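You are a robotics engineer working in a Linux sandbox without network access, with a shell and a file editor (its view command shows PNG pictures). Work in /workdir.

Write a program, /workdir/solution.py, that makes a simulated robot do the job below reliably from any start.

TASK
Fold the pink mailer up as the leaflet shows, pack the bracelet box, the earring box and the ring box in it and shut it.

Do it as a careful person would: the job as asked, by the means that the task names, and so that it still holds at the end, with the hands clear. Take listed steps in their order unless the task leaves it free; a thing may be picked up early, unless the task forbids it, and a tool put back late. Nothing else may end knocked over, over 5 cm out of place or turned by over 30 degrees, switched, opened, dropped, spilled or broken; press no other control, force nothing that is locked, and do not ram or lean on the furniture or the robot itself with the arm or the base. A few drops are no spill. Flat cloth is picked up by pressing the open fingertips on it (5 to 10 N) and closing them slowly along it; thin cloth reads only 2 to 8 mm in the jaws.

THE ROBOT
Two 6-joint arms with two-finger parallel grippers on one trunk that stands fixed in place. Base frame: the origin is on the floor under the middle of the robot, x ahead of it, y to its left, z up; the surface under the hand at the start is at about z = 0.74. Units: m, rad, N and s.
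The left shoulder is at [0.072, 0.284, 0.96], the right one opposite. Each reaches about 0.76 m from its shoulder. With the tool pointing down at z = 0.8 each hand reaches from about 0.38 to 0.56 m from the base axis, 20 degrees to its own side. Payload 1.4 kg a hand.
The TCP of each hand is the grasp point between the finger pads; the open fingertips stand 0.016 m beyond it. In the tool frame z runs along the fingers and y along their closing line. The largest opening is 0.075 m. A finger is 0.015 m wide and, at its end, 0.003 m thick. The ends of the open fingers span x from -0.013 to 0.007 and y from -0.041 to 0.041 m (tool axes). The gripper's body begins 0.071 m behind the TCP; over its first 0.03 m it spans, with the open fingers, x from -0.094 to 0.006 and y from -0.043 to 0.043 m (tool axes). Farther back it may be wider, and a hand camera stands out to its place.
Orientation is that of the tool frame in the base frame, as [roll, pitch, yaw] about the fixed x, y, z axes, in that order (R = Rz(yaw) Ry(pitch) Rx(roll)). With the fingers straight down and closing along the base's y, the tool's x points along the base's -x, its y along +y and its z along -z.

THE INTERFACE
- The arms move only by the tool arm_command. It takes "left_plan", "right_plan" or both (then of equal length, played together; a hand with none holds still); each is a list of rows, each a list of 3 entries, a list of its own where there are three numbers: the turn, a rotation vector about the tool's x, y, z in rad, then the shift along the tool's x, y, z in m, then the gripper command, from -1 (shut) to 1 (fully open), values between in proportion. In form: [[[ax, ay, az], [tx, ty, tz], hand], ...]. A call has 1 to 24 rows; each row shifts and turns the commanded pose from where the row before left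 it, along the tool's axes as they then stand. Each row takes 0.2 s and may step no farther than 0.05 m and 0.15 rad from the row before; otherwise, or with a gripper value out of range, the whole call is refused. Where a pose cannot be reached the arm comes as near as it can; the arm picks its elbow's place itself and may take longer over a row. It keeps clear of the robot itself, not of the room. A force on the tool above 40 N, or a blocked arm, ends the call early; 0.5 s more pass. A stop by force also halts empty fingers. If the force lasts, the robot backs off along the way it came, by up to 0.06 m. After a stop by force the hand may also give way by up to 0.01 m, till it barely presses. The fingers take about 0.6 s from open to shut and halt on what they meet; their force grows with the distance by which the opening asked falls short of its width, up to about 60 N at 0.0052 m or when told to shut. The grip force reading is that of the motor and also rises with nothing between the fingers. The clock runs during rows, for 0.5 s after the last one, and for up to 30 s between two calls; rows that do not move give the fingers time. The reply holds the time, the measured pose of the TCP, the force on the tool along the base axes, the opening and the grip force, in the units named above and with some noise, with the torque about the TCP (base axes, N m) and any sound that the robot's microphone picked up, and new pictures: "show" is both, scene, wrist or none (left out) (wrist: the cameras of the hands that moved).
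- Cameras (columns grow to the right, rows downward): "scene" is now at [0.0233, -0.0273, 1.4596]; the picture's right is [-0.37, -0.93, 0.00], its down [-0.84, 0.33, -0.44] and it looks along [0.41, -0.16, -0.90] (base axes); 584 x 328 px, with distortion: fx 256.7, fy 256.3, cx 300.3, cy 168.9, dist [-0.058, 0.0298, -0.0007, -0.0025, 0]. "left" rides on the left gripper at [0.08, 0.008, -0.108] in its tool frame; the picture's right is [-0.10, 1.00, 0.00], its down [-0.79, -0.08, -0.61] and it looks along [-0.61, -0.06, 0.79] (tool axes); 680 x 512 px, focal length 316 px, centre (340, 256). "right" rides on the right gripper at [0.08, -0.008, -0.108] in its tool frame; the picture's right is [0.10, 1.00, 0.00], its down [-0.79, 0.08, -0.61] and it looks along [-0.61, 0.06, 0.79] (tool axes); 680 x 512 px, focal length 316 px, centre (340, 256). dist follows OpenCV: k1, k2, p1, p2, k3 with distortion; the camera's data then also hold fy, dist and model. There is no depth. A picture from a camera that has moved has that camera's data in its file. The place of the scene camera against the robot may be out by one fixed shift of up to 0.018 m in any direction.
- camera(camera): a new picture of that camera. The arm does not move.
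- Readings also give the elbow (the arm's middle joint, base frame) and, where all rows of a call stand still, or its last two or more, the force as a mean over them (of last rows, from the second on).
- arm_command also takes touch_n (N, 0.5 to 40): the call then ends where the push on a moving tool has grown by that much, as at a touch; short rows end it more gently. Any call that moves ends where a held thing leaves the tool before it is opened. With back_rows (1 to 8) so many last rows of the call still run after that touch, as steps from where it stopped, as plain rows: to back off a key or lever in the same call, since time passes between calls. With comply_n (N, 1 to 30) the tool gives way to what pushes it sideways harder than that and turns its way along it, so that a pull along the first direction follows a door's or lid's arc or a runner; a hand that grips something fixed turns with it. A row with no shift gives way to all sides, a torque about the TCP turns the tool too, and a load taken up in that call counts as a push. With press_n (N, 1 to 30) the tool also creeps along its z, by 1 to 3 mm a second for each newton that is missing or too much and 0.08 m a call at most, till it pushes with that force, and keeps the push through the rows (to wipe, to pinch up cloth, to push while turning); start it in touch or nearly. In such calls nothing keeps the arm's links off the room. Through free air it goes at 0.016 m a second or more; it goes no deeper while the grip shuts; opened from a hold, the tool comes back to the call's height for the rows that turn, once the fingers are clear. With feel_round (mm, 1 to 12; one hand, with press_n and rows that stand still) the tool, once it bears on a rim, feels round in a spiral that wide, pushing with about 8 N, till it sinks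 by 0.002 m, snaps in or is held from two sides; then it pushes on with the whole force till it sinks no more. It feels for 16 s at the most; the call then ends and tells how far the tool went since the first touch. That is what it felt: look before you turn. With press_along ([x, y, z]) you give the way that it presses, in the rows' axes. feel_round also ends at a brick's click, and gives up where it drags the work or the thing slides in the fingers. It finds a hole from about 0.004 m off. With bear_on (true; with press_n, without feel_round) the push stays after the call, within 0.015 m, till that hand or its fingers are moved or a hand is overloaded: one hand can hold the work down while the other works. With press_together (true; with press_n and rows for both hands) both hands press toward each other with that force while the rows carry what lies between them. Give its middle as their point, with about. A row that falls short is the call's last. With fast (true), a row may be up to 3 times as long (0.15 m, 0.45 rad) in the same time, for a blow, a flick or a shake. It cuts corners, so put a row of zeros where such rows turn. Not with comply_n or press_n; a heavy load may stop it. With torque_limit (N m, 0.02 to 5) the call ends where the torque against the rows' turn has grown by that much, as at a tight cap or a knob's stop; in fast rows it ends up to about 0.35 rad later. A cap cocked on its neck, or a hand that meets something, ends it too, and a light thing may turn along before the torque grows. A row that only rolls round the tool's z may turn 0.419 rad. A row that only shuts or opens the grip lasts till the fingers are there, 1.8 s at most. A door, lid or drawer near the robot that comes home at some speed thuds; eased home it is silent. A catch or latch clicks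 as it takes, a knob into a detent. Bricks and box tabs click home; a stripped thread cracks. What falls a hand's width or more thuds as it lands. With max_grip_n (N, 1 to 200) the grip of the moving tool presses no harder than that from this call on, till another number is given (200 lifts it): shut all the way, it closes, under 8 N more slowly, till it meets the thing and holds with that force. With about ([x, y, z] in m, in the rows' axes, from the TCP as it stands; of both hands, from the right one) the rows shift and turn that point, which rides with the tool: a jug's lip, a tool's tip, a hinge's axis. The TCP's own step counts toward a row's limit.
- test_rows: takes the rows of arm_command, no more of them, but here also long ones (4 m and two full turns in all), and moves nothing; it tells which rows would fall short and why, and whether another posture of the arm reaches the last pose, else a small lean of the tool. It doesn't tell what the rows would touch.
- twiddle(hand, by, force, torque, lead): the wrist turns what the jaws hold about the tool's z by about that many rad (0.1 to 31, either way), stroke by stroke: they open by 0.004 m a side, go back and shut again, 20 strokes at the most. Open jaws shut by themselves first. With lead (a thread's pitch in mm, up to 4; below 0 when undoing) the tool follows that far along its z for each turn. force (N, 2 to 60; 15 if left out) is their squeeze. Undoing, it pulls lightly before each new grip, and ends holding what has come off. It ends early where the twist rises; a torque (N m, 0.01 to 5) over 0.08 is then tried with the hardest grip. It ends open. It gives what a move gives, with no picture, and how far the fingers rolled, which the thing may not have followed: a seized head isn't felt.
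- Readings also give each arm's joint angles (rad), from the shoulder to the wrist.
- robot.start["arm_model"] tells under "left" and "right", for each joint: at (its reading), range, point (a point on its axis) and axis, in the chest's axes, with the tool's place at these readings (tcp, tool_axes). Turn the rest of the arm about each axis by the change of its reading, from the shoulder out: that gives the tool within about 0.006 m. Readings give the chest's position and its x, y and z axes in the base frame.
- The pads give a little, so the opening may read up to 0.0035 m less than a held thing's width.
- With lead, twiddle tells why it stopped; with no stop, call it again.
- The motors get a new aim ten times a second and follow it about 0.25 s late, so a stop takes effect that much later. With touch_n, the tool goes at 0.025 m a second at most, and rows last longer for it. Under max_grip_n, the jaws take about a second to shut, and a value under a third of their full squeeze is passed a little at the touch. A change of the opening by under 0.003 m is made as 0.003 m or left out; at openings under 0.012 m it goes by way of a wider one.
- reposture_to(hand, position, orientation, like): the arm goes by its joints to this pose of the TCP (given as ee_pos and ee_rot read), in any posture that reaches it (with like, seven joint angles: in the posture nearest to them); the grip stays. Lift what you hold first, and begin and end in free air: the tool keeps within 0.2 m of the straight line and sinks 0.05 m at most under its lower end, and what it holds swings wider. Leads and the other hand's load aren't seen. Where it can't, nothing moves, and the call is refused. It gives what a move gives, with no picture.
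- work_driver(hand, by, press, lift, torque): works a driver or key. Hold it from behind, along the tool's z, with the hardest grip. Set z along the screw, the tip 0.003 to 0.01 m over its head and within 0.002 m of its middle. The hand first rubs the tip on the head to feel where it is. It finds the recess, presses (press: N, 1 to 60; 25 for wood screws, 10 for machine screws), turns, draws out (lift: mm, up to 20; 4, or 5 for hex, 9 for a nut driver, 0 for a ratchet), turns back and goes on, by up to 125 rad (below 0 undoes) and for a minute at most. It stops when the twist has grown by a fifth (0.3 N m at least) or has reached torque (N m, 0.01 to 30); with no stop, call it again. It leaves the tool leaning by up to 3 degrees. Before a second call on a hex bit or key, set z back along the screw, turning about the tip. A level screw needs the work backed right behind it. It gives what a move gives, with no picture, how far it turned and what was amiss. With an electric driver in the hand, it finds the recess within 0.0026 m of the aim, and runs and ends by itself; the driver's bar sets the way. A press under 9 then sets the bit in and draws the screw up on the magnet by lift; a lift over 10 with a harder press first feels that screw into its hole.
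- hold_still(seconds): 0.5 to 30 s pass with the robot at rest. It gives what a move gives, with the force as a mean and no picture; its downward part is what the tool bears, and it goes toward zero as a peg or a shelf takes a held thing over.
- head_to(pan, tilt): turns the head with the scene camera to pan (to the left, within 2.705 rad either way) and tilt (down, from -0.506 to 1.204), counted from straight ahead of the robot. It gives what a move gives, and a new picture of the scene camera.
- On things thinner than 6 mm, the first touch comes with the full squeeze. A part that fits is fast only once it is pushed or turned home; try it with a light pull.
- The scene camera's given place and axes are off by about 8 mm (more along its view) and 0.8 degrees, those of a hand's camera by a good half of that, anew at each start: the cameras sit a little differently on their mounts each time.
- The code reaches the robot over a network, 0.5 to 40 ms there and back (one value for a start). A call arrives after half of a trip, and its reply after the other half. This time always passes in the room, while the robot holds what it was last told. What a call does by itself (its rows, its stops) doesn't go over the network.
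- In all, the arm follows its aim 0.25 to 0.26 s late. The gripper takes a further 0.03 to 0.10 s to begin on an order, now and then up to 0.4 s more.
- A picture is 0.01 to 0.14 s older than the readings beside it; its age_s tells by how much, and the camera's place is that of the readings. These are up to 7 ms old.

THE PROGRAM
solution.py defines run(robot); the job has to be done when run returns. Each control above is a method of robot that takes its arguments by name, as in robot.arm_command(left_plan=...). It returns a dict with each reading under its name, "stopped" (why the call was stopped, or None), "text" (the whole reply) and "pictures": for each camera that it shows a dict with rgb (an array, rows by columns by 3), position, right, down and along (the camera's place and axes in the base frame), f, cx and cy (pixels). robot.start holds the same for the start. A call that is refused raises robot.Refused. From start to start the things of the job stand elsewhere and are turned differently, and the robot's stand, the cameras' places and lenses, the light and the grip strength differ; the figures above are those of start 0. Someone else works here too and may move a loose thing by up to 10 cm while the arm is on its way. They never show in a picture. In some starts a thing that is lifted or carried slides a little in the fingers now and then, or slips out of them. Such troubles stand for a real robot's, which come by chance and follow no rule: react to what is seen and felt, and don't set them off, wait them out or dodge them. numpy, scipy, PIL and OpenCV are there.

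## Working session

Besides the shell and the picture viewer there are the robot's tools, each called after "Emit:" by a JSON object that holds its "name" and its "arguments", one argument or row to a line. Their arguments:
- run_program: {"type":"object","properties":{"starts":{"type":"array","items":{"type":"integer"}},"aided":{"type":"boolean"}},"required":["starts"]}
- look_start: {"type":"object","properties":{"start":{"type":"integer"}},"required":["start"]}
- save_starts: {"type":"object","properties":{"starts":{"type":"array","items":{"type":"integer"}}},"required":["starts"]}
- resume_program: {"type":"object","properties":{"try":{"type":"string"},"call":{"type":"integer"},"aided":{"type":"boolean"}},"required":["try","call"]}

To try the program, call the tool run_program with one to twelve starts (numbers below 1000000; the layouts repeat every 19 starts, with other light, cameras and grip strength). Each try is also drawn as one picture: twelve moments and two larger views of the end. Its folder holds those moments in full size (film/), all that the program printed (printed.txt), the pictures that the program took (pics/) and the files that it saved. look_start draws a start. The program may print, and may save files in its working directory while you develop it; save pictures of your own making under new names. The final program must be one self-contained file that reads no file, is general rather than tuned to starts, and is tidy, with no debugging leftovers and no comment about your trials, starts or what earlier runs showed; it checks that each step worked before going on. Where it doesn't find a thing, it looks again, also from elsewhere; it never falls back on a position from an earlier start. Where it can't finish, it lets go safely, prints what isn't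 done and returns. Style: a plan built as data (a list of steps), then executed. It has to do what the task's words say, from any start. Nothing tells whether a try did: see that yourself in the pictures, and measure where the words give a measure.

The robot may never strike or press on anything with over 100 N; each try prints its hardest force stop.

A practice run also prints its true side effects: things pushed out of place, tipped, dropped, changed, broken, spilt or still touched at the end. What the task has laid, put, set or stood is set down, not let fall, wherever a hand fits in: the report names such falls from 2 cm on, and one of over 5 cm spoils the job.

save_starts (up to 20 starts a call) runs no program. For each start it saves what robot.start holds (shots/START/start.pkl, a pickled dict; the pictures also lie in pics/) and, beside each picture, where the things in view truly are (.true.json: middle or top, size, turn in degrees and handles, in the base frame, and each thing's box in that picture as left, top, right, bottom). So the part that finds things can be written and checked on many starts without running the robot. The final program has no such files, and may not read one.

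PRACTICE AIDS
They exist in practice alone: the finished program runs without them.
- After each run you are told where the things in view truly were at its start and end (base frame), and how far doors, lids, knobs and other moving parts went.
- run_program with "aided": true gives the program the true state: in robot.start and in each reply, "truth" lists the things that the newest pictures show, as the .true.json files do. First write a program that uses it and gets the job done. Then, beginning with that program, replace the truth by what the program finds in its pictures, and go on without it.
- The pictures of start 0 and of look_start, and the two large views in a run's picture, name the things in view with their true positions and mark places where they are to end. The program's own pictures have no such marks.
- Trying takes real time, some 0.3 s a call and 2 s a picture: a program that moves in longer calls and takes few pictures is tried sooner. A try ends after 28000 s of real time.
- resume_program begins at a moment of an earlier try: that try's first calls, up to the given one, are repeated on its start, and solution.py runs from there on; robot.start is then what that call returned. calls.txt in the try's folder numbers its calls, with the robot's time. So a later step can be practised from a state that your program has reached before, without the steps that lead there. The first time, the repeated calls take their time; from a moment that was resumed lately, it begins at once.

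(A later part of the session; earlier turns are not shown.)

Emit:
{"name": "run_program", "arguments": {
  "starts": [304,305,306,308,311,313,314,317,318,319,321,322]
}}

```text
start 304: the program ran to its end; ended at 984 s after 359 calls; force stops 0; side effects: none; picture: runs/086_start304/film.png
truly, at the start (base frame, m): pink mailer middle [0.29, -0.159, 0.741], turned -109.0 degrees; bracelet box middle [0.378, -0.45, 0.749], turned 19.0 degrees; pink mailer inside top [0.294, -0.16, 0.743], turned -109.0 degrees; earring box middle [0.254, -0.432, 0.749], turned -87.0 degrees; ring box middle [0.336, 0.18, 0.75], turned -69.0 degrees; pink mailer left front ear middle [0.248, -0.022, 0.741], turned to -0.0 degrees (shut 90.0, open 0.0); pink mailer left outer wall middle [0.331, -0.042, 0.741], turned to -0.0 degrees (shut 90.0, open 0.0); pink mailer left wall top middle [0.343, -0.01, 0.741], turned to 0.0 degrees (shut 90.0, open 0.0); pink mailer left inner wall middle [0.354, 0.021, 0.741], turned to 0.0 degrees (shut 90.0, open 0.0); pink mailer right inner wall middle [0.227, -0.34, 0.741], turned to 0.0 degrees (shut 90.0, open 0.0); pink mailer front wall middle [0.209, -0.131, 0.741], turned to 0.0 degrees (shut 90.0, open 0.0); pink mailer right wall top middle [0.238, -0.308, 0.741], turned to 0.0 degrees (shut 90.0, open 0.0); pink mailer right back ear middle [0.333, -0.296, 0.741], turned to 0.0 degrees (shut 90.0, open 0.0); pink mailer left back ear middle [0.409, -0.079, 0.741], turned to 0.0 degrees (shut 90.0, open 0.0); pink mailer right outer wall middle [0.25, -0.276, 0.741], turned to -0.0 degrees (shut 90.0, open 0.0); pink mailer right lid wing middle [0.419, -0.315, 0.741], turned to 0.0 degrees (shut 90.0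, open 0.0)
truly, at the end (base frame, m): pink mailer right wall top middle [0.365, -0.118, 0.802], turned to 91.6 degrees (shut 90.0, open 0.0); pink mailer left wall top middle [0.36, 0.063, 0.803], turned to 87.6 degrees (shut 90.0, open 0.0); pink mailer right outer wall middle [0.365, -0.121, 0.772], turned to 89.6 degrees (shut 90.0, open 0.0); pink mailer left outer wall middle [0.36, 0.066, 0.772], turned to 89.5 degrees (shut 90.0, open 0.0); pink mailer right lid wing middle [0.366, -0.109, 0.778], turned to 91.3 degrees (shut 90.0, open 0.0); pink mailer right inner wall middle [0.365, -0.114, 0.772], turned to 87.8 degrees (shut 90.0, open 0.0); pink mailer left lid wing middle [0.361, 0.055, 0.778], turned to 89.0 degrees (shut 90.0, open 0.0); pink mailer left inner wall middle [0.36, 0.059, 0.773], turned to 91.7 degrees (shut 90.0, open 0.0); pink mailer lid middle [0.363, -0.027, 0.8], turned to 91.5 degrees (shut 90.0, open 0.0); pink mailer front wall middle [0.306, -0.029, 0.772], turned to 89.3 degrees (shut 90.0, open 0.0); pink mailer tuck flap middle [0.309, -0.029, 0.771], turned to 88.1 degrees (shut 90.0, open 0.0); pink mailer back wall middle [0.419, -0.026, 0.772], turned to 90.9 degrees (shut 90.0, open 0.0); mailer leaflet middle [0.763, -0.191, 0.873], turned -73.0 degrees
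truly, parts that move: pink mailer left front ear turns from 90 (shut) to 0 (open) degrees: -0 at the start, -10.4 to 143.9 on the way, 89.5 at the end; pink mailer left outer wall turns from 90 (shut) to 0 (open) degrees: -0 at the start, -0.2 to 90.5 on the way, 89.5 at the end; pink mailer left wall top turns from 90 (shut) to 0 (open) degrees: 0 at the start, -1.5 to 88.9 on the way, 87.6 at the end; pink mailer left inner wall turns from 90 (shut) to 0 (open) degrees: 0 at the start, 0 to 134.9 on the way, 91.7 at the end; pink mailer right inner wall turns from 90 (shut) to 0 (open) degrees: 0 at the start, 0 to 134.9 on the way, 87.8 at the end; pink mailer front wall turns from 90 (shut) to 0 (open) degrees: 0 at the start, 0 to 139.9 on the way, 89.3 at the end; pink mailer right wall top turns from 90 (shut) to 0 (open) degrees: 0 at the start, -1.3 to 95 on the way, 91.6 at the end; pink mailer right back ear turns from 90 (shut) to 0 (open) degrees: 0 at the start, -3.4 to 141.9 on the way, 89.5 at the end
The mailer is folded, packed and shut.

start 305: the program ran to its end; ended at 939 s after 344 calls; force stops 0; side effects: none; picture: runs/086_start305/film.png
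truly, at the start (base frame, m): pink mailer middle [0.341, -0.065, 0.741], turned -111.0 degrees; bracelet box middle [0.416, -0.369, 0.749], turned -91.0 degrees; pink mailer inside top [0.345, -0.066, 0.743], turned -111.0 degrees; earring box middle [0.335, -0.333, 0.749], turned -118.0 degrees; ring box middle [0.391, 0.274, 0.75], turned -70.0 degrees; pink mailer left front ear middle [0.301, 0.073, 0.741], turned to -0.0 degrees (shut 90.0, open 0.0); pink mailer front wall middle [0.26, -0.034, 0.741], turned to 0.0 degrees (shut 90.0, open 0.0); pink mailer left outer wall middle [0.384, 0.051, 0.741], turned to -0.0 degrees (shut 90.0, open 0.0); pink mailer left wall top middle [0.396, 0.083, 0.741], turned to 0.0 degrees (shut 90.0, open 0.0); pink mailer left inner wall middle [0.408, 0.114, 0.741], turned to 0.0 degrees (shut 90.0, open 0.0); pink mailer right wall top middle [0.285, -0.212, 0.741], turned to 0.0 degrees (shut 90.0, open 0.0); pink mailer right outer wall middle [0.297, -0.181, 0.741], turned to -0.0 degrees (shut 90.0, open 0.0); pink mailer right inner wall middle [0.274, -0.244, 0.741], turned to 0.0 degrees (shut 90.0, open 0.0); pink mailer right front ear middle [0.22, -0.142, 0.741], turned to -0.0 degrees (shut 90.0, open 0.0); pink mailer left back ear middle [0.461, 0.013, 0.741], turned to 0.0 degrees (shut 90.0, open 0.0); pink mailer right back ear middle [0.381, -0.202, 0.741], turned to 0.0 degrees (shut 90.0, open 0.0)
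truly, at the end (base frame, m): pink mailer right wall top middle [0.38, -0.109, 0.802], turned to 91.4 degrees (shut 90.0, open 0.0); pink mailer left wall top middle [0.371, 0.071, 0.803], turned to 90.3 degrees (shut 90.0, open 0.0); pink mailer right outer wall middle [0.38, -0.113, 0.772], turned to 89.6 degrees (shut 90.0, open 0.0); pink mailer left outer wall middle [0.371, 0.074, 0.772], turned to 89.5 degrees (shut 90.0, open 0.0); pink mailer right lid wing middle [0.381, -0.101, 0.778], turned to 89.6 degrees (shut 90.0, open 0.0); pink mailer right inner wall middle [0.38, -0.105, 0.772], turned to 87.9 degrees (shut 90.0, open 0.0); pink mailer left lid wing middle [0.373, 0.063, 0.778], turned to 89.0 degrees (shut 90.0, open 0.0); pink mailer left inner wall middle [0.372, 0.067, 0.772], turned to 89.0 degrees (shut 90.0, open 0.0); pink mailer lid middle [0.376, -0.019, 0.8], turned to 91.5 degrees (shut 90.0, open 0.0); pink mailer front wall middle [0.319, -0.022, 0.772], turned to 89.3 degrees (shut 90.0, open 0.0); pink mailer tuck flap middle [0.322, -0.022, 0.771], turned to 88.1 degrees (shut 90.0, open 0.0); pink mailer back wall middle [0.432, -0.016, 0.772], turned to 90.9 degrees (shut 90.0, open 0.0); polishing cloth middle [0.618, -0.525, 0.758], its own corners [[0.526, -0.47, 0.751], [0.524, -0.538, 0.747], [0.695, -0.559, 0.741], [0.71, -0.459, 0.742]], 27% lying open
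truly, parts that move: pink mailer left front ear turns from 90 (shut) to 0 (open) degrees: -0 at the start, -7.7 to 144.2 on the way, 89.5 at the end; pink mailer front wall turns from 90 (shut) to 0 (open) degrees: 0 at the start, 0 to 138.6 on the way, 89.3 at the end; pink mailer left outer wall turns from 90 (shut) to 0 (open) degrees: -0 at the start, -0.2 to 90.4 on the way, 89.5 at the end; pink mailer left wall top turns from 90 (shut) to 0 (open) degrees: 0 at the start, -0.9 to 92.4 on the way, 90.3 at the end; pink mailer left inner wall turns from 90 (shut) to 0 (open) degrees: 0 at the start, 0 to 108.5 on the way, 89 at the end; pink mailer right wall top turns from 90 (shut) to 0 (open) degrees: 0 at the start, -1.1 to 95 on the way, 91.4 at the end; pink mailer right outer wall turns from 90 (shut) to 0 (open) degrees: -0 at the start, -0.2 to 90.7 on the way, 89.6 at the end; pink mailer right inner wall turns from 90 (shut) to 0 (open) degrees: 0 at the start, 0 to 134.4 on the way, 87.9 at the end
The mailer is folded, packed and shut.

start 306: the program ran to its end; ended at 953 s after 347 calls; force stops 0; side effects: none; picture: runs/086_start306/film.png
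truly, at the start (base frame, m): pink mailer middle [0.464, 0.028, 0.741], turned -63.0 degrees; bracelet box middle [0.521, -0.294, 0.749], turned 113.0 degrees; pink mailer inside top [0.467, 0.03, 0.743], turned -63.0 degrees; earring box middle [0.384, -0.232, 0.749], turned -103.0 degrees; ring box middle [0.468, 0.364, 0.75], turned -105.0 degrees; pink mailer left front ear middle [0.335, 0.091, 0.741], turned to -0.0 degrees (shut 90.0, open 0.0); pink mailer left wall top middle [0.392, 0.169, 0.741], turned to 0.0 degrees (shut 90.0, open 0.0); pink mailer left outer wall middle [0.407, 0.139, 0.741], turned to -0.0 degrees (shut 90.0, open 0.0); pink mailer right front ear middle [0.44, -0.113, 0.741], turned to -0.0 degrees (shut 90.0, open 0.0); pink mailer left inner wall middle [0.376, 0.198, 0.741], turned to 0.0 degrees (shut 90.0, open 0.0); pink mailer front wall middle [0.386, -0.011, 0.741], turned to 0.0 degrees (shut 90.0, open 0.0); pink mailer right wall top middle [0.536, -0.112, 0.741], turned to 0.0 degrees (shut 90.0, open 0.0); pink mailer right outer wall middle [0.52, -0.082, 0.741], turned to -0.0 degrees (shut 90.0, open 0.0); pink mailer right inner wall middle [0.551, -0.142, 0.741], turned to 0.0 degrees (shut 90.0, open 0.0); pink mailer left back ear middle [0.487, 0.169, 0.741], turned to 0.0 degrees (shut 90.0, open 0.0); pink mailer back wall middle [0.541, 0.068, 0.741], turned to -0.0 degrees (shut 90.0, open 0.0)
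truly, at the end (base frame, m): pink mailer right wall top middle [0.362, -0.115, 0.803], turned to 87.1 degrees (shut 90.0, open 0.0); pink mailer left wall top middle [0.356, 0.065, 0.803], turned to 87.2 degrees (shut 90.0, open 0.0); pink mailer right outer wall middle [0.362, -0.118, 0.772], turned to 89.6 degrees (shut 90.0, open 0.0); pink mailer left outer wall middle [0.356, 0.069, 0.772], turned to 89.5 degrees (shut 90.0, open 0.0); pink mailer right lid wing middle [0.363, -0.107, 0.778], turned to 89.9 degrees (shut 90.0, open 0.0); pink mailer right inner wall middle [0.362, -0.111, 0.773], turned to 92.2 degrees (shut 90.0, open 0.0); pink mailer left lid wing middle [0.357, 0.058, 0.778], turned to 89.0 degrees (shut 90.0, open 0.0); pink mailer left inner wall middle [0.356, 0.062, 0.773], turned to 92.1 degrees (shut 90.0, open 0.0); pink mailer lid middle [0.359, -0.025, 0.8], turned to 91.5 degrees (shut 90.0, open 0.0); pink mailer front wall middle [0.302, -0.027, 0.772], turned to 89.4 degrees (shut 90.0, open 0.0); pink mailer tuck flap middle [0.305, -0.027, 0.771], turned to 88.1 degrees (shut 90.0, open 0.0); pink mailer back wall middle [0.415, -0.023, 0.772], turned to 90.9 degrees (shut 90.0, open 0.0); polishing cloth middle [0.668, -0.475, 0.758], its own corners [[0.576, -0.42, 0.751], [0.574, -0.488, 0.747], [0.745, -0.509, 0.741], [0.76, -0.409, 0.742]], 27% lying open
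truly, parts that move: pink mailer left front ear turns from 90 (shut) to 0 (open) degrees: -0 at the start, -6.1 to 144 on the way, 89.5 at the end; pink mailer left wall top turns from 90 (shut) to 0 (open) degrees: 0 at the start, -1.5 to 89.2 on the way, 87.2 at the end; pink mailer left outer wall turns from 90 (shut) to 0 (open) degrees: -0 at the start, -0.1 to 90.5 on the way, 89.5 at the end; pink mailer right front ear turns from 90 (shut) to 0 (open) degrees: -0 at the start, -6.1 to 143.9 on the way, 89.5 at the end; pink mailer left inner wall turns from 90 (shut) to 0 (open) degrees: 0 at the start, 0 to 132 on the way, 92.1 at the end; pink mailer front wall turns from 90 (shut) to 0 (open) degrees: 0 at the start, -0.1 to 137.8 on the way, 89.4 at the end; pink mailer right wall top turns from 90 (shut) to 0 (open) degrees: 0 at the start, -1.5 to 90 on the way, 87.1 at the end; pink mailer right outer wall turns from 90 (shut) to 0 (open) degrees: -0 at the start, -0.2 to 90.8 on the way, 89.6 at the end
The mailer is folded, packed and shut.

start 308: the program ran to its end; ended at 986 s after 372 calls; force stops 0; side effects: none; picture: runs/086_start308/film.png
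truly, at the start (base frame, m): pink mailer middle [0.443, -0.067, 0.741], turned -105.0 degrees; bracelet box middle [0.508, -0.348, 0.749], turned 109.0 degrees; pink mailer inside top [0.447, -0.068, 0.743], turned -105.0 degrees; earring box middle [0.366, -0.33, 0.749], turned -84.0 degrees; ring box middle [0.452, 0.31, 0.75], turned -118.0 degrees; pink mailer right inner wall middle [0.393, -0.251, 0.741], turned to 0.0 degrees (shut 90.0, open 0.0); pink mailer right wall top middle [0.402, -0.219, 0.741], turned to 0.0 degrees (shut 90.0, open 0.0); pink mailer right outer wall middle [0.411, -0.187, 0.741], turned to -0.0 degrees (shut 90.0, open 0.0); pink mailer right front ear middle [0.33, -0.155, 0.741], turned to -0.0 degrees (shut 90.0, open 0.0); pink mailer left front ear middle [0.391, 0.066, 0.741], turned to -0.0 degrees (shut 90.0, open 0.0); pink mailer front wall middle [0.36, -0.044, 0.741], turned to 0.0 degrees (shut 90.0, open 0.0); pink mailer right back ear middle [0.496, -0.2, 0.741], turned to 0.0 degrees (shut 90.0, open 0.0); pink mailer left outer wall middle [0.476, 0.053, 0.741], turned to -0.0 degrees (shut 90.0, open 0.0); pink mailer left wall top middle [0.485, 0.085, 0.741], turned to 0.0 degrees (shut 90.0, open 0.0); pink mailer back wall middle [0.528, -0.09, 0.741], turned to -0.0 degrees (shut 90.0, open 0.0); pink mailer right lid wing middle [0.583, -0.214, 0.741], turned to 0.0 degrees (shut 90.0, open 0.0)
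truly, at the end (base frame, m): pink mailer right wall top middle [0.351, -0.117, 0.802], turned to 91.6 degrees (shut 90.0, open 0.0); pink mailer left wall top middle [0.349, 0.064, 0.803], turned to 87.0 degrees (shut 90.0, open 0.0); pink mailer right outer wall middle [0.351, -0.12, 0.772], turned to 89.6 degrees (shut 90.0, open 0.0); pink mailer left outer wall middle [0.349, 0.067, 0.772], turned to 89.5 degrees (shut 90.0, open 0.0); pink mailer right lid wing middle [0.352, -0.108, 0.778], turned to 91.0 degrees (shut 90.0, open 0.0); pink mailer right inner wall middle [0.351, -0.113, 0.772], turned to 87.7 degrees (shut 90.0, open 0.0); pink mailer left lid wing middle [0.35, 0.056, 0.778], turned to 89.0 degrees (shut 90.0, open 0.0); pink mailer left inner wall middle [0.35, 0.06, 0.773], turned to 92.3 degrees (shut 90.0, open 0.0); pink mailer lid middle [0.351, -0.026, 0.8], turned to 91.5 degrees (shut 90.0, open 0.0); pink mailer front wall middle [0.294, -0.027, 0.772], turned to 89.3 degrees (shut 90.0, open 0.0); pink mailer tuck flap middle [0.297, -0.027, 0.771], turned to 88.1 degrees (shut 90.0, open 0.0); pink mailer back wall middle [0.406, -0.026, 0.772], turned to 90.9 degrees (shut 90.0, open 0.0)
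truly, parts that move: pink mailer right inner wall turns from 90 (shut) to 0 (open) degrees: 0 at the start, 0 to 133.5 on the way, 87.7 at the end; pink mailer right wall top turns from 90 (shut) to 0 (open) degrees: 0 at the start, -1.5 to 95.1 on the way, 91.6 at the end; pink mailer right outer wall turns from 90 (shut) to 0 (open) degrees: -0 at the start, -0.2 to 90.5 on the way, 89.6 at the end; pink mailer right front ear turns from 90 (shut) to 0 (open) degrees: -0 at the start, -6.2 to 144.2 on the way, 89.5 at the end; pink mailer left front ear turns from 90 (shut) to 0 (open) degrees: -0 at the start, -6.2 to 143.8 on the way, 89.5 at the end; pink mailer front wall turns from 90 (shut) to 0 (open) degrees: 0 at the start, -0.1 to 137.9 on the way, 89.3 at the end; pink mailer right back ear turns from 90 (shut) to 0 (open) degrees: 0 at the start, -4 to 139.8 on the way, 89.5 at the end; pink mailer left outer wall turns from 90 (shut) to 0 (open) degrees: -0 at the start, -0.1 to 90.5 on the way, 89.5 at the end
The mailer is folded, packed and shut.

start 311: the program ran to its end; ended at 915 s after 325 calls; force stops 0; side effects: none; picture: runs/086_start311/film.png
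truly, at the start (base frame, m): pink mailer middle [0.356, 0.071, 0.741], turned -107.0 degrees; bracelet box middle [0.373, -0.239, 0.749], turned -77.0 degrees; pink mailer inside top [0.359, 0.07, 0.743], turned -107.0 degrees; earring box middle [0.296, -0.241, 0.749], turned -101.0 degrees; ring box middle [0.343, 0.393, 0.75], turned -93.0 degrees; pink mailer left outer wall middle [0.392, 0.189, 0.741], turned to -0.0 degrees (shut 90.0, open 0.0); pink mailer left front ear middle [0.308, 0.206, 0.741], turned to -0.0 degrees (shut 90.0, open 0.0); pink mailer left wall top middle [0.402, 0.222, 0.741], turned to 0.0 degrees (shut 90.0, open 0.0); pink mailer left inner wall middle [0.412, 0.253, 0.741], turned to 0.0 degrees (shut 90.0, open 0.0); pink mailer front wall middle [0.273, 0.097, 0.741], turned to 0.0 degrees (shut 90.0, open 0.0); pink mailer left back ear middle [0.471, 0.155, 0.741], turned to 0.0 degrees (shut 90.0, open 0.0); pink mailer right wall top middle [0.309, -0.08, 0.741], turned to 0.0 degrees (shut 90.0, open 0.0); pink mailer right inner wall middle [0.299, -0.112, 0.741], turned to 0.0 degrees (shut 90.0, open 0.0); pink mailer right outer wall middle [0.319, -0.047, 0.741], turned to -0.0 degrees (shut 90.0, open 0.0); pink mailer right front ear middle [0.24, -0.013, 0.741], turned to -0.0 degrees (shut 90.0, open 0.0); pink mailer back wall middle [0.439, 0.045, 0.741], turned to -0.0 degrees (shut 90.0, open 0.0)
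truly, at the end (base frame, m): pink mailer right wall top middle [0.362, -0.111, 0.803], turned to 88.9 degrees (shut 90.0, open 0.0); pink mailer left wall top middle [0.366, 0.07, 0.803], turned to 89.0 degrees (shut 90.0, open 0.0); pink mailer right outer wall middle [0.362, -0.114, 0.772], turned to 89.5 degrees (shut 90.0, open 0.0); pink mailer left outer wall middle [0.366, 0.073, 0.772], turned to 89.5 degrees (shut 90.0, open 0.0); pink mailer right lid wing middle [0.363, -0.103, 0.778], turned to 89.8 degrees (shut 90.0, open 0.0); pink mailer right inner wall middle [0.362, -0.107, 0.773], turned to 90.5 degrees (shut 90.0, open 0.0); pink mailer left lid wing middle [0.366, 0.062, 0.778], turned to 89.0 degrees (shut 90.0, open 0.0); pink mailer left inner wall middle [0.366, 0.066, 0.773], turned to 90.3 degrees (shut 90.0, open 0.0); pink mailer lid middle [0.364, -0.021, 0.8], turned to 91.3 degrees (shut 90.0, open 0.0); pink mailer tuck flap middle [0.31, -0.019, 0.771], turned to 88.3 degrees (shut 90.0, open 0.0); pink mailer front wall middle [0.307, -0.019, 0.772], turned to 89.2 degrees (shut 90.0, open 0.0); pink mailer back wall middle [0.42, -0.022, 0.772], turned to 91.2 degrees (shut 90.0, open 0.0); polishing cloth middle [0.568, -0.425, 0.758], its own corners [[0.476, -0.37, 0.751], [0.474, -0.438, 0.747], [0.645, -0.459, 0.741], [0.66, -0.359, 0.742]], 27% lying open; mailer leaflet middle [0.754, 0.138, 0.873], turned -99.0 degrees
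truly, parts that move: pink mailer left outer wall turns from 90 (shut) to 0 (open) degrees: -0 at the start, -0.1 to 90.4 on the way, 89.5 at the end; pink mailer left front ear turns from 90 (shut) to 0 (open) degrees: -0 at the start, -5.1 to 143.7 on the way, 89.5 at the end; pink mailer left wall top turns from 90 (shut) to 0 (open) degrees: 0 at the start, -1.1 to 97.2 on the way, 89 at the end; pink mailer left inner wall turns from 90 (shut) to 0 (open) degrees: 0 at the start, 0 to 111.4 on the way, 90.3 at the end; pink mailer front wall turns from 90 (shut) to 0 (open) degrees: 0 at the start, 0 to 137.3 on the way, 89.2 at the end; pink mailer left back ear turns from 90 (shut) to 0 (open) degrees: 0 at the start, -1.7 to 142.7 on the way, 89.5 at the end; pink mailer right wall top turns from 90 (shut) to 0 (open) degrees: 0 at the start, -0.2 to 92.3 on the way, 88.9 at the end; pink mailer right inner wall turns from 90 (shut) to 0 (open) degrees: 0 at the start, 0 to 133 on the way, 90.5 at the end
The mailer is folded, packed and shut.

start 313: the program ran to its end; ended at 1053 s after 389 calls; force stops 0; side effects: none; picture: runs/086_start313/film.png
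truly, at the start (base frame, m): pink mailer middle [0.367, 0.022, 0.741], turned -59.0 degrees; bracelet box middle [0.43, -0.265, 0.749], turned -113.0 degrees; pink mailer inside top [0.37, 0.024, 0.743], turned -59.0 degrees; earring box middle [0.299, -0.292, 0.749], turned -76.0 degrees; ring box middle [0.409, 0.324, 0.75], turned -74.0 degrees; pink mailer right front ear middle [0.352, -0.12, 0.741], turned to -0.0 degrees (shut 90.0, open 0.0); pink mailer right wall top middle [0.448, -0.114, 0.741], turned to 0.0 degrees (shut 90.0, open 0.0); pink mailer right outer wall middle [0.43, -0.085, 0.741], turned to -0.0 degrees (shut 90.0, open 0.0); pink mailer right inner wall middle [0.465, -0.142, 0.741], turned to 0.0 degrees (shut 90.0, open 0.0); pink mailer left outer wall middle [0.304, 0.129, 0.741], turned to -0.0 degrees (shut 90.0, open 0.0); pink mailer left wall top middle [0.286, 0.158, 0.741], turned to 0.0 degrees (shut 90.0, open 0.0); pink mailer left inner wall middle [0.269, 0.186, 0.741], turned to 0.0 degrees (shut 90.0, open 0.0); pink mailer left back ear middle [0.382, 0.165, 0.741], turned to 0.0 degrees (shut 90.0, open 0.0); pink mailer left front ear middle [0.235, 0.077, 0.741], turned to -0.0 degrees (shut 90.0, open 0.0); pink mailer front wall middle [0.293, -0.022, 0.741], turned to 0.0 degrees (shut 90.0, open 0.0); pink mailer back wall middle [0.442, 0.067, 0.741], turned to -0.0 degrees (shut 90.0, open 0.0)
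truly, at the end (base frame, m): pink mailer right wall top middle [0.361, -0.112, 0.803], turned to 90.1 degrees (shut 90.0, open 0.0); pink mailer left wall top middle [0.358, 0.068, 0.803], turned to 88.6 degrees (shut 90.0, open 0.0); pink mailer right outer wall middle [0.362, -0.115, 0.772], turned to 89.5 degrees (shut 90.0, open 0.0); pink mailer right lid wing middle [0.362, -0.104, 0.778], turned to 89.4 degrees (shut 90.0, open 0.0); pink mailer left outer wall middle [0.358, 0.072, 0.772], turned to 89.5 degrees (shut 90.0, open 0.0); pink mailer right inner wall middle [0.361, -0.108, 0.773], turned to 89.3 degrees (shut 90.0, open 0.0); pink mailer left lid wing middle [0.359, 0.061, 0.778], turned to 89.0 degrees (shut 90.0, open 0.0); pink mailer left inner wall middle [0.358, 0.065, 0.773], turned to 90.8 degrees (shut 90.0, open 0.0); pink mailer lid middle [0.36, -0.022, 0.8], turned to 91.5 degrees (shut 90.0, open 0.0); pink mailer front wall middle [0.303, -0.023, 0.772], turned to 89.3 degrees (shut 90.0, open 0.0); pink mailer tuck flap middle [0.306, -0.023, 0.771], turned to 88.1 degrees (shut 90.0, open 0.0); pink mailer back wall middle [0.416, -0.021, 0.772], turned to 90.9 degrees (shut 90.0, open 0.0); polishing cloth middle [0.618, -0.475, 0.758], its own corners [[0.526, -0.42, 0.751], [0.524, -0.488, 0.747], [0.695, -0.509, 0.741], [0.71, -0.409, 0.742]], 27% lying open
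truly, parts that move: pink mailer right front ear turns from 90 (shut) to 0 (open) degrees: -0 at the start, -3.5 to 144.1 on the way, 89.5 at the end; pink mailer right wall top turns from 90 (shut) to 0 (open) degrees: 0 at the start, -1 to 94.9 on the way, 90.1 at the end; pink mailer right outer wall turns from 90 (shut) to 0 (open) degrees: -0 at the start, -0.3 to 93 on the way, 89.5 at the end; pink mailer right inner wall turns from 90 (shut) to 0 (open) degrees: 0 at the start, 0 to 123.4 on the way, 89.3 at the end; pink mailer left outer wall turns from 90 (shut) to 0 (open) degrees: -0 at the start, -0.1 to 90.5 on the way, 89.5 at the end; pink mailer left wall top turns from 90 (shut) to 0 (open) degrees: 0 at the start, -1.1 to 89.5 on the way, 88.6 at the end; pink mailer left inner wall turns from 90 (shut) to 0 (open) degrees: 0 at the start, 0 to 123.2 on the way, 90.8 at the end; pink mailer left back ear turns from 90 (shut) to 0 (open) degrees: 0 at the start, -3.4 to 143.1 on the way, 89.5 at the end
The mailer is folded, packed and shut.

start 314: the program ran to its end; ended at 972 s after 352 calls; force stops 0; side effects: none; picture: runs/086_start314/film.png
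truly, at the start (base frame, m): pink mailer middle [0.395, -0.13, 0.741], turned -68.0 degrees; bracelet box middle [0.472, -0.428, 0.749], turned -79.0 degrees; pink mailer inside top [0.399, -0.129, 0.743], turned -68.0 degrees; earring box middle [0.329, -0.388, 0.749], turned -93.0 degrees; ring box middle [0.381, 0.245, 0.75], turned -109.0 degrees; pink mailer left front ear middle [0.273, -0.055, 0.741], turned to -0.0 degrees (shut 90.0, open 0.0); pink mailer left wall top middle [0.336, 0.016, 0.741], turned to 0.0 degrees (shut 90.0, open 0.0); pink mailer left inner wall middle [0.324, 0.047, 0.741], turned to 0.0 degrees (shut 90.0, open 0.0); pink mailer right front ear middle [0.358, -0.269, 0.741], turned to -0.0 degrees (shut 90.0, open 0.0); pink mailer left outer wall middle [0.349, -0.015, 0.741], turned to -0.0 degrees (shut 90.0, open 0.0); pink mailer right wall top middle [0.454, -0.277, 0.741], turned to 0.0 degrees (shut 90.0, open 0.0); pink mailer right inner wall middle [0.466, -0.308, 0.741], turned to 0.0 degrees (shut 90.0, open 0.0); pink mailer right outer wall middle [0.441, -0.245, 0.741], turned to -0.0 degrees (shut 90.0, open 0.0); pink mailer left back ear middle [0.432, 0.008, 0.741], turned to 0.0 degrees (shut 90.0, open 0.0); pink mailer front wall middle [0.314, -0.162, 0.741], turned to 0.0 degrees (shut 90.0, open 0.0); pink mailer back wall middle [0.476, -0.098, 0.741], turned to -0.0 degrees (shut 90.0, open 0.0)
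truly, at the end (base frame, m): pink mailer right wall top middle [0.362, -0.116, 0.802], turned to 91.9 degrees (shut 90.0, open 0.0); pink mailer left wall top middle [0.368, 0.064, 0.803], turned to 87.1 degrees (shut 90.0, open 0.0); pink mailer right outer wall middle [0.362, -0.119, 0.772], turned to 89.6 degrees (shut 90.0, open 0.0); pink mailer left outer wall middle [0.368, 0.068, 0.772], turned to 89.5 degrees (shut 90.0, open 0.0); pink mailer right lid wing middle [0.363, -0.108, 0.778], turned to 90.5 degrees (shut 90.0, open 0.0); pink mailer right inner wall middle [0.362, -0.112, 0.772], turned to 87.4 degrees (shut 90.0, open 0.0); pink mailer left lid wing middle [0.369, 0.056, 0.778], turned to 89.0 degrees (shut 90.0, open 0.0); pink mailer left inner wall middle [0.368, 0.061, 0.773], turned to 92.2 degrees (shut 90.0, open 0.0); pink mailer lid middle [0.366, -0.026, 0.8], turned to 91.5 degrees (shut 90.0, open 0.0); pink mailer front wall middle [0.308, -0.024, 0.772], turned to 89.3 degrees (shut 90.0, open 0.0); pink mailer tuck flap middle [0.312, -0.024, 0.771], turned to 88.1 degrees (shut 90.0, open 0.0); pink mailer back wall middle [0.421, -0.028, 0.772], turned to 90.9 degrees (shut 90.0, open 0.0)
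truly, parts that move: pink mailer left front ear turns from 90 (shut) to 0 (open) degrees: -0 at the start, -4.6 to 144 on the way, 89.5 at the end; pink mailer left wall top turns from 90 (shut) to 0 (open) degrees: 0 at the start, -0.2 to 87.7 on the way, 87.1 at the end; pink mailer left inner wall turns from 90 (shut) to 0 (open) degrees: 0 at the start, 0 to 123.2 on the way, 92.2 at the end; pink mailer right front ear turns from 90 (shut) to 0 (open) degrees: -0 at the start, -4.6 to 143.8 on the way, 89.5 at the end; pink mailer left outer wall turns from 90 (shut) to 0 (open) degrees: -0 at the start, -0.2 to 90.5 on the way, 89.5 at the end; pink mailer right wall top turns from 90 (shut) to 0 (open) degrees: 0 at the start, -1 to 94.9 on the way, 91.9 at the end; pink mailer right inner wall turns from 90 (shut) to 0 (open) degrees: 0 at the start, 0 to 134.2 on the way, 87.4 at the end; pink mailer right outer wall turns from 90 (shut) to 0 (open) degrees: -0 at the start, -0.2 to 90.6 on the way, 89.6 at the end
The mailer is folded, packed and shut.

start 317: the program ran to its end; ended at 957 s after 354 calls; force stops 0; side effects: none; picture: runs/086_start317/film.png
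truly, at the start (base frame, m): pink mailer middle [0.421, 0.005, 0.741], turned -97.0 degrees; bracelet box middle [0.419, -0.299, 0.749], turned 132.0 degrees; pink mailer inside top [0.425, 0.005, 0.743], turned -97.0 degrees; earring box middle [0.318, -0.262, 0.749], turned -94.0 degrees; ring box middle [0.395, 0.36, 0.75], turned -80.0 degrees; pink mailer left front ear middle [0.35, 0.129, 0.741], turned to -0.0 degrees (shut 90.0, open 0.0); pink mailer right inner wall middle [0.399, -0.185, 0.741], turned to 0.0 degrees (shut 90.0, open 0.0); pink mailer right wall top middle [0.403, -0.152, 0.741], turned to 0.0 degrees (shut 90.0, open 0.0); pink mailer front wall middle [0.335, 0.015, 0.741], turned to 0.0 degrees (shut 90.0, open 0.0); pink mailer right front ear middle [0.323, -0.099, 0.741], turned to -0.0 degrees (shut 90.0, open 0.0); pink mailer right outer wall middle [0.407, -0.118, 0.741], turned to -0.0 degrees (shut 90.0, open 0.0); pink mailer left outer wall middle [0.436, 0.128, 0.741], turned to -0.0 degrees (shut 90.0, open 0.0); pink mailer left wall top middle [0.44, 0.162, 0.741], turned to 0.0 degrees (shut 90.0, open 0.0); pink mailer left inner wall middle [0.444, 0.195, 0.741], turned to 0.0 degrees (shut 90.0, open 0.0); pink mailer right back ear middle [0.493, -0.119, 0.741], turned to 0.0 degrees (shut 90.0, open 0.0); pink mailer left back ear middle [0.52, 0.109, 0.741], turned to 0.0 degrees (shut 90.0, open 0.0)
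truly, at the end (base frame, m): pink mailer right wall top middle [0.364, -0.115, 0.803], turned to 85.7 degrees (shut 90.0, open 0.0); pink mailer left wall top middle [0.368, 0.065, 0.803], turned to 88.7 degrees (shut 90.0, open 0.0); pink mailer right outer wall middle [0.364, -0.118, 0.772], turned to 89.6 degrees (shut 90.0, open 0.0); pink mailer left outer wall middle [0.368, 0.069, 0.772], turned to 89.5 degrees (shut 90.0, open 0.0); pink mailer right lid wing middle [0.365, -0.107, 0.778], turned to 89.6 degrees (shut 90.0, open 0.0); pink mailer right inner wall middle [0.364, -0.111, 0.773], turned to 93.7 degrees (shut 90.0, open 0.0); pink mailer left lid wing middle [0.369, 0.058, 0.778], turned to 89.0 degrees (shut 90.0, open 0.0); pink mailer left inner wall middle [0.368, 0.062, 0.773], turned to 90.7 degrees (shut 90.0, open 0.0); pink mailer lid middle [0.367, -0.025, 0.8], turned to 91.4 degrees (shut 90.0, open 0.0); pink mailer front wall middle [0.309, -0.024, 0.772], turned to 89.3 degrees (shut 90.0, open 0.0); pink mailer tuck flap middle [0.312, -0.024, 0.771], turned to 88.2 degrees (shut 90.0, open 0.0); pink mailer back wall middle [0.422, -0.026, 0.772], turned to 91.0 degrees (shut 90.0, open 0.0); polishing cloth middle [0.618, -0.475, 0.758], its own corners [[0.526, -0.42, 0.751], [0.524, -0.488, 0.747], [0.695, -0.509, 0.741], [0.71, -0.409, 0.742]], 27% lying open
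truly, parts that move: pink mailer left front ear turns from 90 (shut) to 0 (open) degrees: -0 at the start, -5.6 to 144.2 on the way, 89.5 at the end; pink mailer right inner wall turns from 90 (shut) to 0 (open) degrees: 0 at the start, 0 to 123.2 on the way, 93.7 at the end; pink mailer right wall top turns from 90 (shut) to 0 (open) degrees: 0 at the start, -1 to 89.2 on the way, 85.7 at the end; pink mailer front wall turns from 90 (shut) to 0 (open) degrees: 0 at the start, 0 to 137.6 on the way, 89.3 at the end; pink mailer right front ear turns from 90 (shut) to 0 (open) degrees: -0 at the start, -5.6 to 144.3 on the way, 89.5 at the end; pink mailer right outer wall turns from 90 (shut) to 0 (open) degrees: -0 at the start, -0.2 to 92.5 on the way, 89.6 at the end; pink mailer left outer wall turns from 90 (shut) to 0 (open) degrees: -0 at the start, -0.2 to 90.4 on the way, 89.5 at the end; pink mailer left wall top turns from 90 (shut) to 0 (open) degrees: 0 at the start, -0.9 to 97.8 on the way, 88.7 at the end
The mailer is folded, packed and shut.

start 318: the program ran to its end; ended at 938 s after 336 calls; force stops 1, the hardest at 40 N; side effects: none; picture: runs/086_start318/film.png
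truly, at the start (base frame, m): pink mailer middle [0.262, -0.155, 0.741], turned -84.0 degrees; bracelet box middle [0.371, -0.434, 0.749], turned -117.0 degrees; pink mailer inside top [0.266, -0.154, 0.743], turned -84.0 degrees; earring box middle [0.283, -0.439, 0.749], turned -79.0 degrees; ring box middle [0.369, 0.206, 0.75], turned -74.0 degrees; pink mailer left wall top middle [0.246, 0.002, 0.741], turned to 0.0 degrees (shut 90.0, open 0.0); pink mailer left outer wall middle [0.249, -0.032, 0.741], turned to -0.0 degrees (shut 90.0, open 0.0); pink mailer left inner wall middle [0.242, 0.035, 0.741], turned to 0.0 degrees (shut 90.0, open 0.0); pink mailer left back ear middle [0.335, -0.032, 0.741], turned to 0.0 degrees (shut 90.0, open 0.0); pink mailer right wall top middle [0.278, -0.312, 0.741], turned to 0.0 degrees (shut 90.0, open 0.0); pink mailer right inner wall middle [0.282, -0.345, 0.741], turned to 0.0 degrees (shut 90.0, open 0.0); pink mailer left front ear middle [0.165, -0.049, 0.741], turned to -0.0 degrees (shut 90.0, open 0.0); pink mailer right outer wall middle [0.275, -0.278, 0.741], turned to -0.0 degrees (shut 90.0, open 0.0); pink mailer right back ear middle [0.359, -0.26, 0.741], turned to 0.0 degrees (shut 90.0, open 0.0); pink mailer left lid wing middle [0.423, -0.033, 0.741], turned to 0.0 degrees (shut 90.0, open 0.0); pink mailer right front ear middle [0.189, -0.278, 0.741], turned to -0.0 degrees (shut 90.0, open 0.0)
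truly, at the end (base frame, m): pink mailer right wall top middle [0.359, -0.109, 0.802], turned to 91.3 degrees (shut 90.0, open 0.0); pink mailer left wall top middle [0.35, 0.071, 0.803], turned to 82.7 degrees (shut 90.0, open 0.0); pink mailer right outer wall middle [0.359, -0.113, 0.772], turned to 89.6 degrees (shut 90.0, open 0.0); pink mailer left outer wall middle [0.35, 0.074, 0.772], turned to 89.6 degrees (shut 90.0, open 0.0); pink mailer right lid wing middle [0.36, -0.101, 0.778], turned to 89.5 degrees (shut 90.0, open 0.0); pink mailer right inner wall middle [0.359, -0.106, 0.772], turned to 88.0 degrees (shut 90.0, open 0.0); pink mailer left inner wall middle [0.351, 0.067, 0.773], turned to 96.6 degrees (shut 90.0, open 0.0); pink mailer left lid wing middle [0.352, 0.063, 0.778], turned to 89.0 degrees (shut 90.0, open 0.0); pink mailer lid middle [0.355, -0.019, 0.8], turned to 91.5 degrees (shut 90.0, open 0.0); pink mailer front wall middle [0.298, -0.022, 0.772], turned to 89.4 degrees (shut 90.0, open 0.0); pink mailer tuck flap middle [0.301, -0.022, 0.771], turned to 88.1 degrees (shut 90.0, open 0.0); pink mailer back wall middle [0.411, -0.017, 0.772], turned to 90.9 degrees (shut 90.0, open 0.0); mailer leaflet middle [0.739, -0.056, 0.873], turned -72.0 degrees
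truly, parts that move: pink mailer left wall top turns from 90 (shut) to 0 (open) degrees: 0 at the start, -0.1 to 85 on the way, 82.7 at the end; pink mailer left outer wall turns from 90 (shut) to 0 (open) degrees: -0 at the start, -0.2 to 90.5 on the way, 89.6 at the end; pink mailer left inner wall turns from 90 (shut) to 0 (open) degrees: 0 at the start, -0.2 to 129.5 on the way, 96.6 at the end; pink mailer left back ear turns from 90 (shut) to 0 (open) degrees: 0 at the start, -1.8 to 144.2 on the way, 89.5 at the end; pink mailer right wall top turns from 90 (shut) to 0 (open) degrees: 0 at the start, -1 to 95.1 on the way, 91.3 at the end; pink mailer right inner wall turns from 90 (shut) to 0 (open) degrees: 0 at the start, -0.1 to 125.4 on the way, 88 at the end; pink mailer left front ear turns from 90 (shut) to 0 (open) degrees: -0 at the start, -5.6 to 144 on the way, 89.5 at the end; pink mailer right outer wall turns from 90 (shut) to 0 (open) degrees: -0 at the start, -0.2 to 92.5 on the way, 89.6 at the end
The mailer is folded, packed and shut.

start 319: the program ran to its end; ended at 921 s after 337 calls; force stops 0; side effects: none; picture: runs/086_start319/film.png
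truly, at the start (base frame, m): pink mailer middle [0.319, 0.062, 0.741], turned -74.0 degrees; bracelet box middle [0.452, -0.194, 0.749], turned 165.0 degrees; pink mailer inside top [0.323, 0.063, 0.743], turned -74.0 degrees; earring box middle [0.325, -0.237, 0.749], turned -100.0 degrees; ring box middle [0.396, 0.394, 0.75], turned -91.0 degrees; pink mailer left back ear middle [0.371, 0.196, 0.741], turned to 0.0 degrees (shut 90.0, open 0.0); pink mailer right wall top middle [0.362, -0.09, 0.741], turned to 0.0 degrees (shut 90.0, open 0.0); pink mailer right inner wall middle [0.371, -0.122, 0.741], turned to 0.0 degrees (shut 90.0, open 0.0); pink mailer right front ear middle [0.268, -0.072, 0.741], turned to -0.0 degrees (shut 90.0, open 0.0); pink mailer right outer wall middle [0.353, -0.058, 0.741], turned to -0.0 degrees (shut 90.0, open 0.0); pink mailer left outer wall middle [0.286, 0.181, 0.741], turned to -0.0 degrees (shut 90.0, open 0.0); pink mailer left wall top middle [0.277, 0.214, 0.741], turned to 0.0 degrees (shut 90.0, open 0.0); pink mailer back wall middle [0.403, 0.085, 0.741], turned to -0.0 degrees (shut 90.0, open 0.0); pink mailer left lid wing middle [0.458, 0.209, 0.741], turned to 0.0 degrees (shut 90.0, open 0.0); pink mailer left inner wall middle [0.268, 0.246, 0.741], turned to 0.0 degrees (shut 90.0, open 0.0); pink mailer lid middle [0.485, 0.108, 0.741], turned to -0.0 degrees (shut 90.0, open 0.0)
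truly, at the end (base frame, m): pink mailer right wall top middle [0.354, -0.106, 0.802], turned to 91.1 degrees (shut 90.0, open 0.0); pink mailer left wall top middle [0.354, 0.074, 0.803], turned to 88.8 degrees (shut 90.0, open 0.0); pink mailer right outer wall middle [0.354, -0.109, 0.772], turned to 89.5 degrees (shut 90.0, open 0.0); pink mailer left outer wall middle [0.354, 0.078, 0.772], turned to 89.5 degrees (shut 90.0, open 0.0); pink mailer right lid wing middle [0.355, -0.098, 0.778], turned to 89.6 degrees (shut 90.0, open 0.0); pink mailer right inner wall middle [0.354, -0.102, 0.772], turned to 88.2 degrees (shut 90.0, open 0.0); pink mailer left lid wing middle [0.355, 0.067, 0.778], turned to 89.0 degrees (shut 90.0, open 0.0); pink mailer left inner wall middle [0.354, 0.071, 0.773], turned to 90.5 degrees (shut 90.0, open 0.0); pink mailer lid middle [0.355, -0.016, 0.8], turned to 91.5 degrees (shut 90.0, open 0.0); pink mailer front wall middle [0.297, -0.016, 0.772], turned to 89.3 degrees (shut 90.0, open 0.0); pink mailer tuck flap middle [0.3, -0.016, 0.771], turned to 88.1 degrees (shut 90.0, open 0.0); pink mailer back wall middle [0.41, -0.016, 0.772], turned to 90.9 degrees (shut 90.0, open 0.0); polishing cloth middle [0.618, -0.425, 0.758], its own corners [[0.526, -0.37, 0.751], [0.524, -0.438, 0.747], [0.695, -0.459, 0.741], [0.71, -0.359, 0.742]], 27% lying open
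truly, parts that move: pink mailer left back ear turns from 90 (shut) to 0 (open) degrees: 0 at the start, -2.1 to 142 on the way, 89.5 at the end; pink mailer right wall top turns from 90 (shut) to 0 (open) degrees: 0 at the start, -0.9 to 95.1 on the way, 91.1 at the end; pink mailer right inner wall turns from 90 (shut) to 0 (open) degrees: 0 at the start, 0 to 122.9 on the way, 88.2 at the end; pink mailer right front ear turns from 90 (shut) to 0 (open) degrees: -0 at the start, -6 to 143.9 on the way, 89.5 at the end; pink mailer right outer wall turns from 90 (shut) to 0 (open) degrees: -0 at the start, -0.2 to 92.5 on the way, 89.5 at the end; pink mailer left outer wall turns from 90 (shut) to 0 (open) degrees: -0 at the start, -0.2 to 90.4 on the way, 89.5 at the end; pink mailer left wall top turns from 90 (shut) to 0 (open) degrees: 0 at the start, -1 to 91.1 on the way, 88.8 at the end; pink mailer back wall turns from 90 (shut) to 0 (open) degrees: -0 at the start, -0.3 to 135.5 on the way, 90.9 at the end
The mailer is folded, packed and shut.

start 321: the program ran to its end; ended at 987 s after 364 calls; force stops 0; side effects: none; picture: runs/086_start321/film.png
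truly, at the start (base frame, m): pink mailer middle [0.325, 0.025, 0.741], turned -125.0 degrees; bracelet box middle [0.382, -0.281, 0.749], turned -103.0 degrees; pink mailer inside top [0.328, 0.022, 0.743], turned -125.0 degrees; earring box middle [0.256, -0.302, 0.749], turned -55.0 degrees; ring box middle [0.347, 0.302, 0.75], turned -71.0 degrees; pink mailer front wall middle [0.254, 0.075, 0.741], turned to 0.0 degrees (shut 90.0, open 0.0); pink mailer left front ear middle [0.321, 0.168, 0.741], turned to -0.0 degrees (shut 90.0, open 0.0); pink mailer right back ear middle [0.328, -0.119, 0.741], turned to 0.0 degrees (shut 90.0, open 0.0); pink mailer right front ear middle [0.188, -0.02, 0.741], turned to -0.0 degrees (shut 90.0, open 0.0); pink mailer right wall top middle [0.233, -0.104, 0.741], turned to 0.0 degrees (shut 90.0, open 0.0); pink mailer right inner wall middle [0.214, -0.131, 0.741], turned to 0.0 degrees (shut 90.0, open 0.0); pink mailer left outer wall middle [0.396, 0.126, 0.741], turned to -0.0 degrees (shut 90.0, open 0.0); pink mailer right outer wall middle [0.253, -0.077, 0.741], turned to -0.0 degrees (shut 90.0, open 0.0); pink mailer right lid wing middle [0.406, -0.161, 0.741], turned to 0.0 degrees (shut 90.0, open 0.0); pink mailer back wall middle [0.396, -0.026, 0.741], turned to -0.0 degrees (shut 90.0, open 0.0); pink mailer left wall top middle [0.416, 0.154, 0.741], turned to 0.0 degrees (shut 90.0, open 0.0)
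truly, at the end (base frame, m): pink mailer right wall top middle [0.368, -0.109, 0.803], turned to 90.1 degrees (shut 90.0, open 0.0); pink mailer left wall top middle [0.363, 0.072, 0.803], turned to 86.8 degrees (shut 90.0, open 0.0); pink mailer right outer wall middle [0.368, -0.112, 0.772], turned to 89.5 degrees (shut 90.0, open 0.0); pink mailer right lid wing middle [0.369, -0.1, 0.778], turned to 90.6 degrees (shut 90.0, open 0.0); pink mailer right inner wall middle [0.368, -0.105, 0.773], turned to 89.2 degrees (shut 90.0, open 0.0); pink mailer left outer wall middle [0.363, 0.075, 0.772], turned to 89.6 degrees (shut 90.0, open 0.0); pink mailer left lid wing middle [0.364, 0.064, 0.778], turned to 89.0 degrees (shut 90.0, open 0.0); pink mailer left inner wall middle [0.363, 0.068, 0.773], turned to 92.5 degrees (shut 90.0, open 0.0); pink mailer lid middle [0.366, -0.018, 0.8], turned to 91.5 degrees (shut 90.0, open 0.0); pink mailer front wall middle [0.309, -0.02, 0.772], turned to 89.3 degrees (shut 90.0, open 0.0); pink mailer tuck flap middle [0.312, -0.02, 0.771], turned to 88.1 degrees (shut 90.0, open 0.0); pink mailer back wall middle [0.422, -0.017, 0.772], turned to 90.9 degrees (shut 90.0, open 0.0); polishing cloth middle [0.568, -0.475, 0.758], its own corners [[0.476, -0.42, 0.751], [0.474, -0.488, 0.747], [0.645, -0.509, 0.741], [0.66, -0.409, 0.742]], 27% lying open; mailer leaflet middle [0.777, 0.111, 0.873], turned -75.0 degrees
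truly, parts that move: pink mailer front wall turns from 90 (shut) to 0 (open) degrees: 0 at the start, 0 to 139.7 on the way, 89.3 at the end; pink mailer left front ear turns from 90 (shut) to 0 (open) degrees: -0 at the start, -9.9 to 144.2 on the way, 89.5 at the end; pink mailer right back ear turns from 90 (shut) to 0 (open) degrees: 0 at the start, -1.9 to 141.1 on the way, 89.5 at the end; pink mailer right front ear turns from 90 (shut) to 0 (open) degrees: -0 at the start, -9.9 to 143.6 on the way, 89.5 at the end; pink mailer right wall top turns from 90 (shut) to 0 (open) degrees: 0 at the start, -1 to 95.1 on the way, 90.1 at the end; pink mailer right inner wall turns from 90 (shut) to 0 (open) degrees: 0 at the start, 0 to 123.2 on the way, 89.2 at the end; pink mailer left outer wall turns from 90 (shut) to 0 (open) degrees: -0 at the start, -0.2 to 90.5 on the way, 89.6 at the end; pink mailer right outer wall turns from 90 (shut) to 0 (open) degrees: -0 at the start, -0.2 to 92.1 on the way, 89.5 at the end
The mailer is folded, packed and shut.

start 322: the program ran to its end; ended at 987 s after 353 calls; force stops 0; side effects: none; picture: runs/086_start322/film.png
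truly, at the start (base frame, m): pink mailer middle [0.38, -0.184, 0.741], turned -123.0 degrees; bracelet box middle [0.513, -0.459, 0.749], turned -175.0 degrees; pink mailer inside top [0.384, -0.186, 0.743], turned -123.0 degrees; earring box middle [0.368, -0.421, 0.749], turned -77.0 degrees; ring box middle [0.467, 0.189, 0.75], turned -67.0 degrees; pink mailer left front ear middle [0.37, -0.041, 0.741], turned to -0.0 degrees (shut 90.0, open 0.0); pink mailer front wall middle [0.307, -0.137, 0.741], turned to 0.0 degrees (shut 90.0, open 0.0); pink mailer right wall top middle [0.296, -0.317, 0.741], turned to 0.0 degrees (shut 90.0, open 0.0); pink mailer right inner wall middle [0.278, -0.345, 0.741], turned to 0.0 degrees (shut 90.0, open 0.0); pink mailer right outer wall middle [0.314, -0.288, 0.741], turned to -0.0 degrees (shut 90.0, open 0.0); pink mailer right front ear middle [0.246, -0.235, 0.741], turned to -0.0 degrees (shut 90.0, open 0.0); pink mailer left outer wall middle [0.447, -0.079, 0.741], turned to -0.0 degrees (shut 90.0, open 0.0); pink mailer left wall top middle [0.465, -0.051, 0.741], turned to 0.0 degrees (shut 90.0, open 0.0); pink mailer left inner wall middle [0.483, -0.022, 0.741], turned to 0.0 degrees (shut 90.0, open 0.0); pink mailer right back ear middle [0.391, -0.327, 0.741], turned to 0.0 degrees (shut 90.0, open 0.0); pink mailer back wall middle [0.454, -0.231, 0.741], turned to -0.0 degrees (shut 90.0, open 0.0)
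truly, at the end (base frame, m): pink mailer right wall top middle [0.361, -0.117, 0.802], turned to 92.2 degrees (shut 90.0, open 0.0); pink mailer left wall top middle [0.36, 0.064, 0.803], turned to 85.6 degrees (shut 90.0, open 0.0); pink mailer right outer wall middle [0.361, -0.12, 0.772], turned to 89.6 degrees (shut 90.0, open 0.0); pink mailer right lid wing middle [0.362, -0.108, 0.778], turned to 90.0 degrees (shut 90.0, open 0.0); pink mailer right inner wall middle [0.361, -0.113, 0.772], turned to 87.2 degrees (shut 90.0, open 0.0); pink mailer left outer wall middle [0.36, 0.067, 0.772], turned to 89.6 degrees (shut 90.0, open 0.0); pink mailer left lid wing middle [0.361, 0.056, 0.778], turned to 89.0 degrees (shut 90.0, open 0.0); pink mailer left inner wall middle [0.36, 0.06, 0.773], turned to 93.7 degrees (shut 90.0, open 0.0); pink mailer lid middle [0.361, -0.026, 0.8], turned to 91.5 degrees (shut 90.0, open 0.0); pink mailer front wall middle [0.304, -0.027, 0.772], turned to 89.3 degrees (shut 90.0, open 0.0); pink mailer tuck flap middle [0.307, -0.027, 0.771], turned to 88.1 degrees (shut 90.0, open 0.0); pink mailer back wall middle [0.416, -0.026, 0.772], turned to 90.9 degrees (shut 90.0, open 0.0)
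truly, parts that move: pink mailer left front ear turns from 90 (shut) to 0 (open) degrees: -0 at the start, -7.5 to 143.2 on the way, 89.5 at the end; pink mailer front wall turns from 90 (shut) to 0 (open) degrees: 0 at the start, 0 to 138.5 on the way, 89.3 at the end; pink mailer right wall top turns from 90 (shut) to 0 (open) degrees: 0 at the start, -0.8 to 95 on the way, 92.2 at the end; pink mailer right inner wall turns from 90 (shut) to 0 (open) degrees: 0 at the start, 0 to 131.7 on the way, 87.2 at the end; pink mailer right outer wall turns from 90 (shut) to 0 (open) degrees: -0 at the start, -0.2 to 90.5 on the way, 89.6 at the end; pink mailer right front ear turns from 90 (shut) to 0 (open) degrees: -0 at the start, -7.5 to 144 on the way, 89.5 at the end; pink mailer left outer wall turns from 90 (shut) to 0 (open) degrees: -0 at the start, -0.2 to 90.5 on the way, 89.6 at the end; pink mailer left wall top turns from 90 (shut) to 0 (open) degrees: 0 at the start, -0.1 to 86.8 on the way, 85.6 at the end
The mailer is folded, packed and shut.
```

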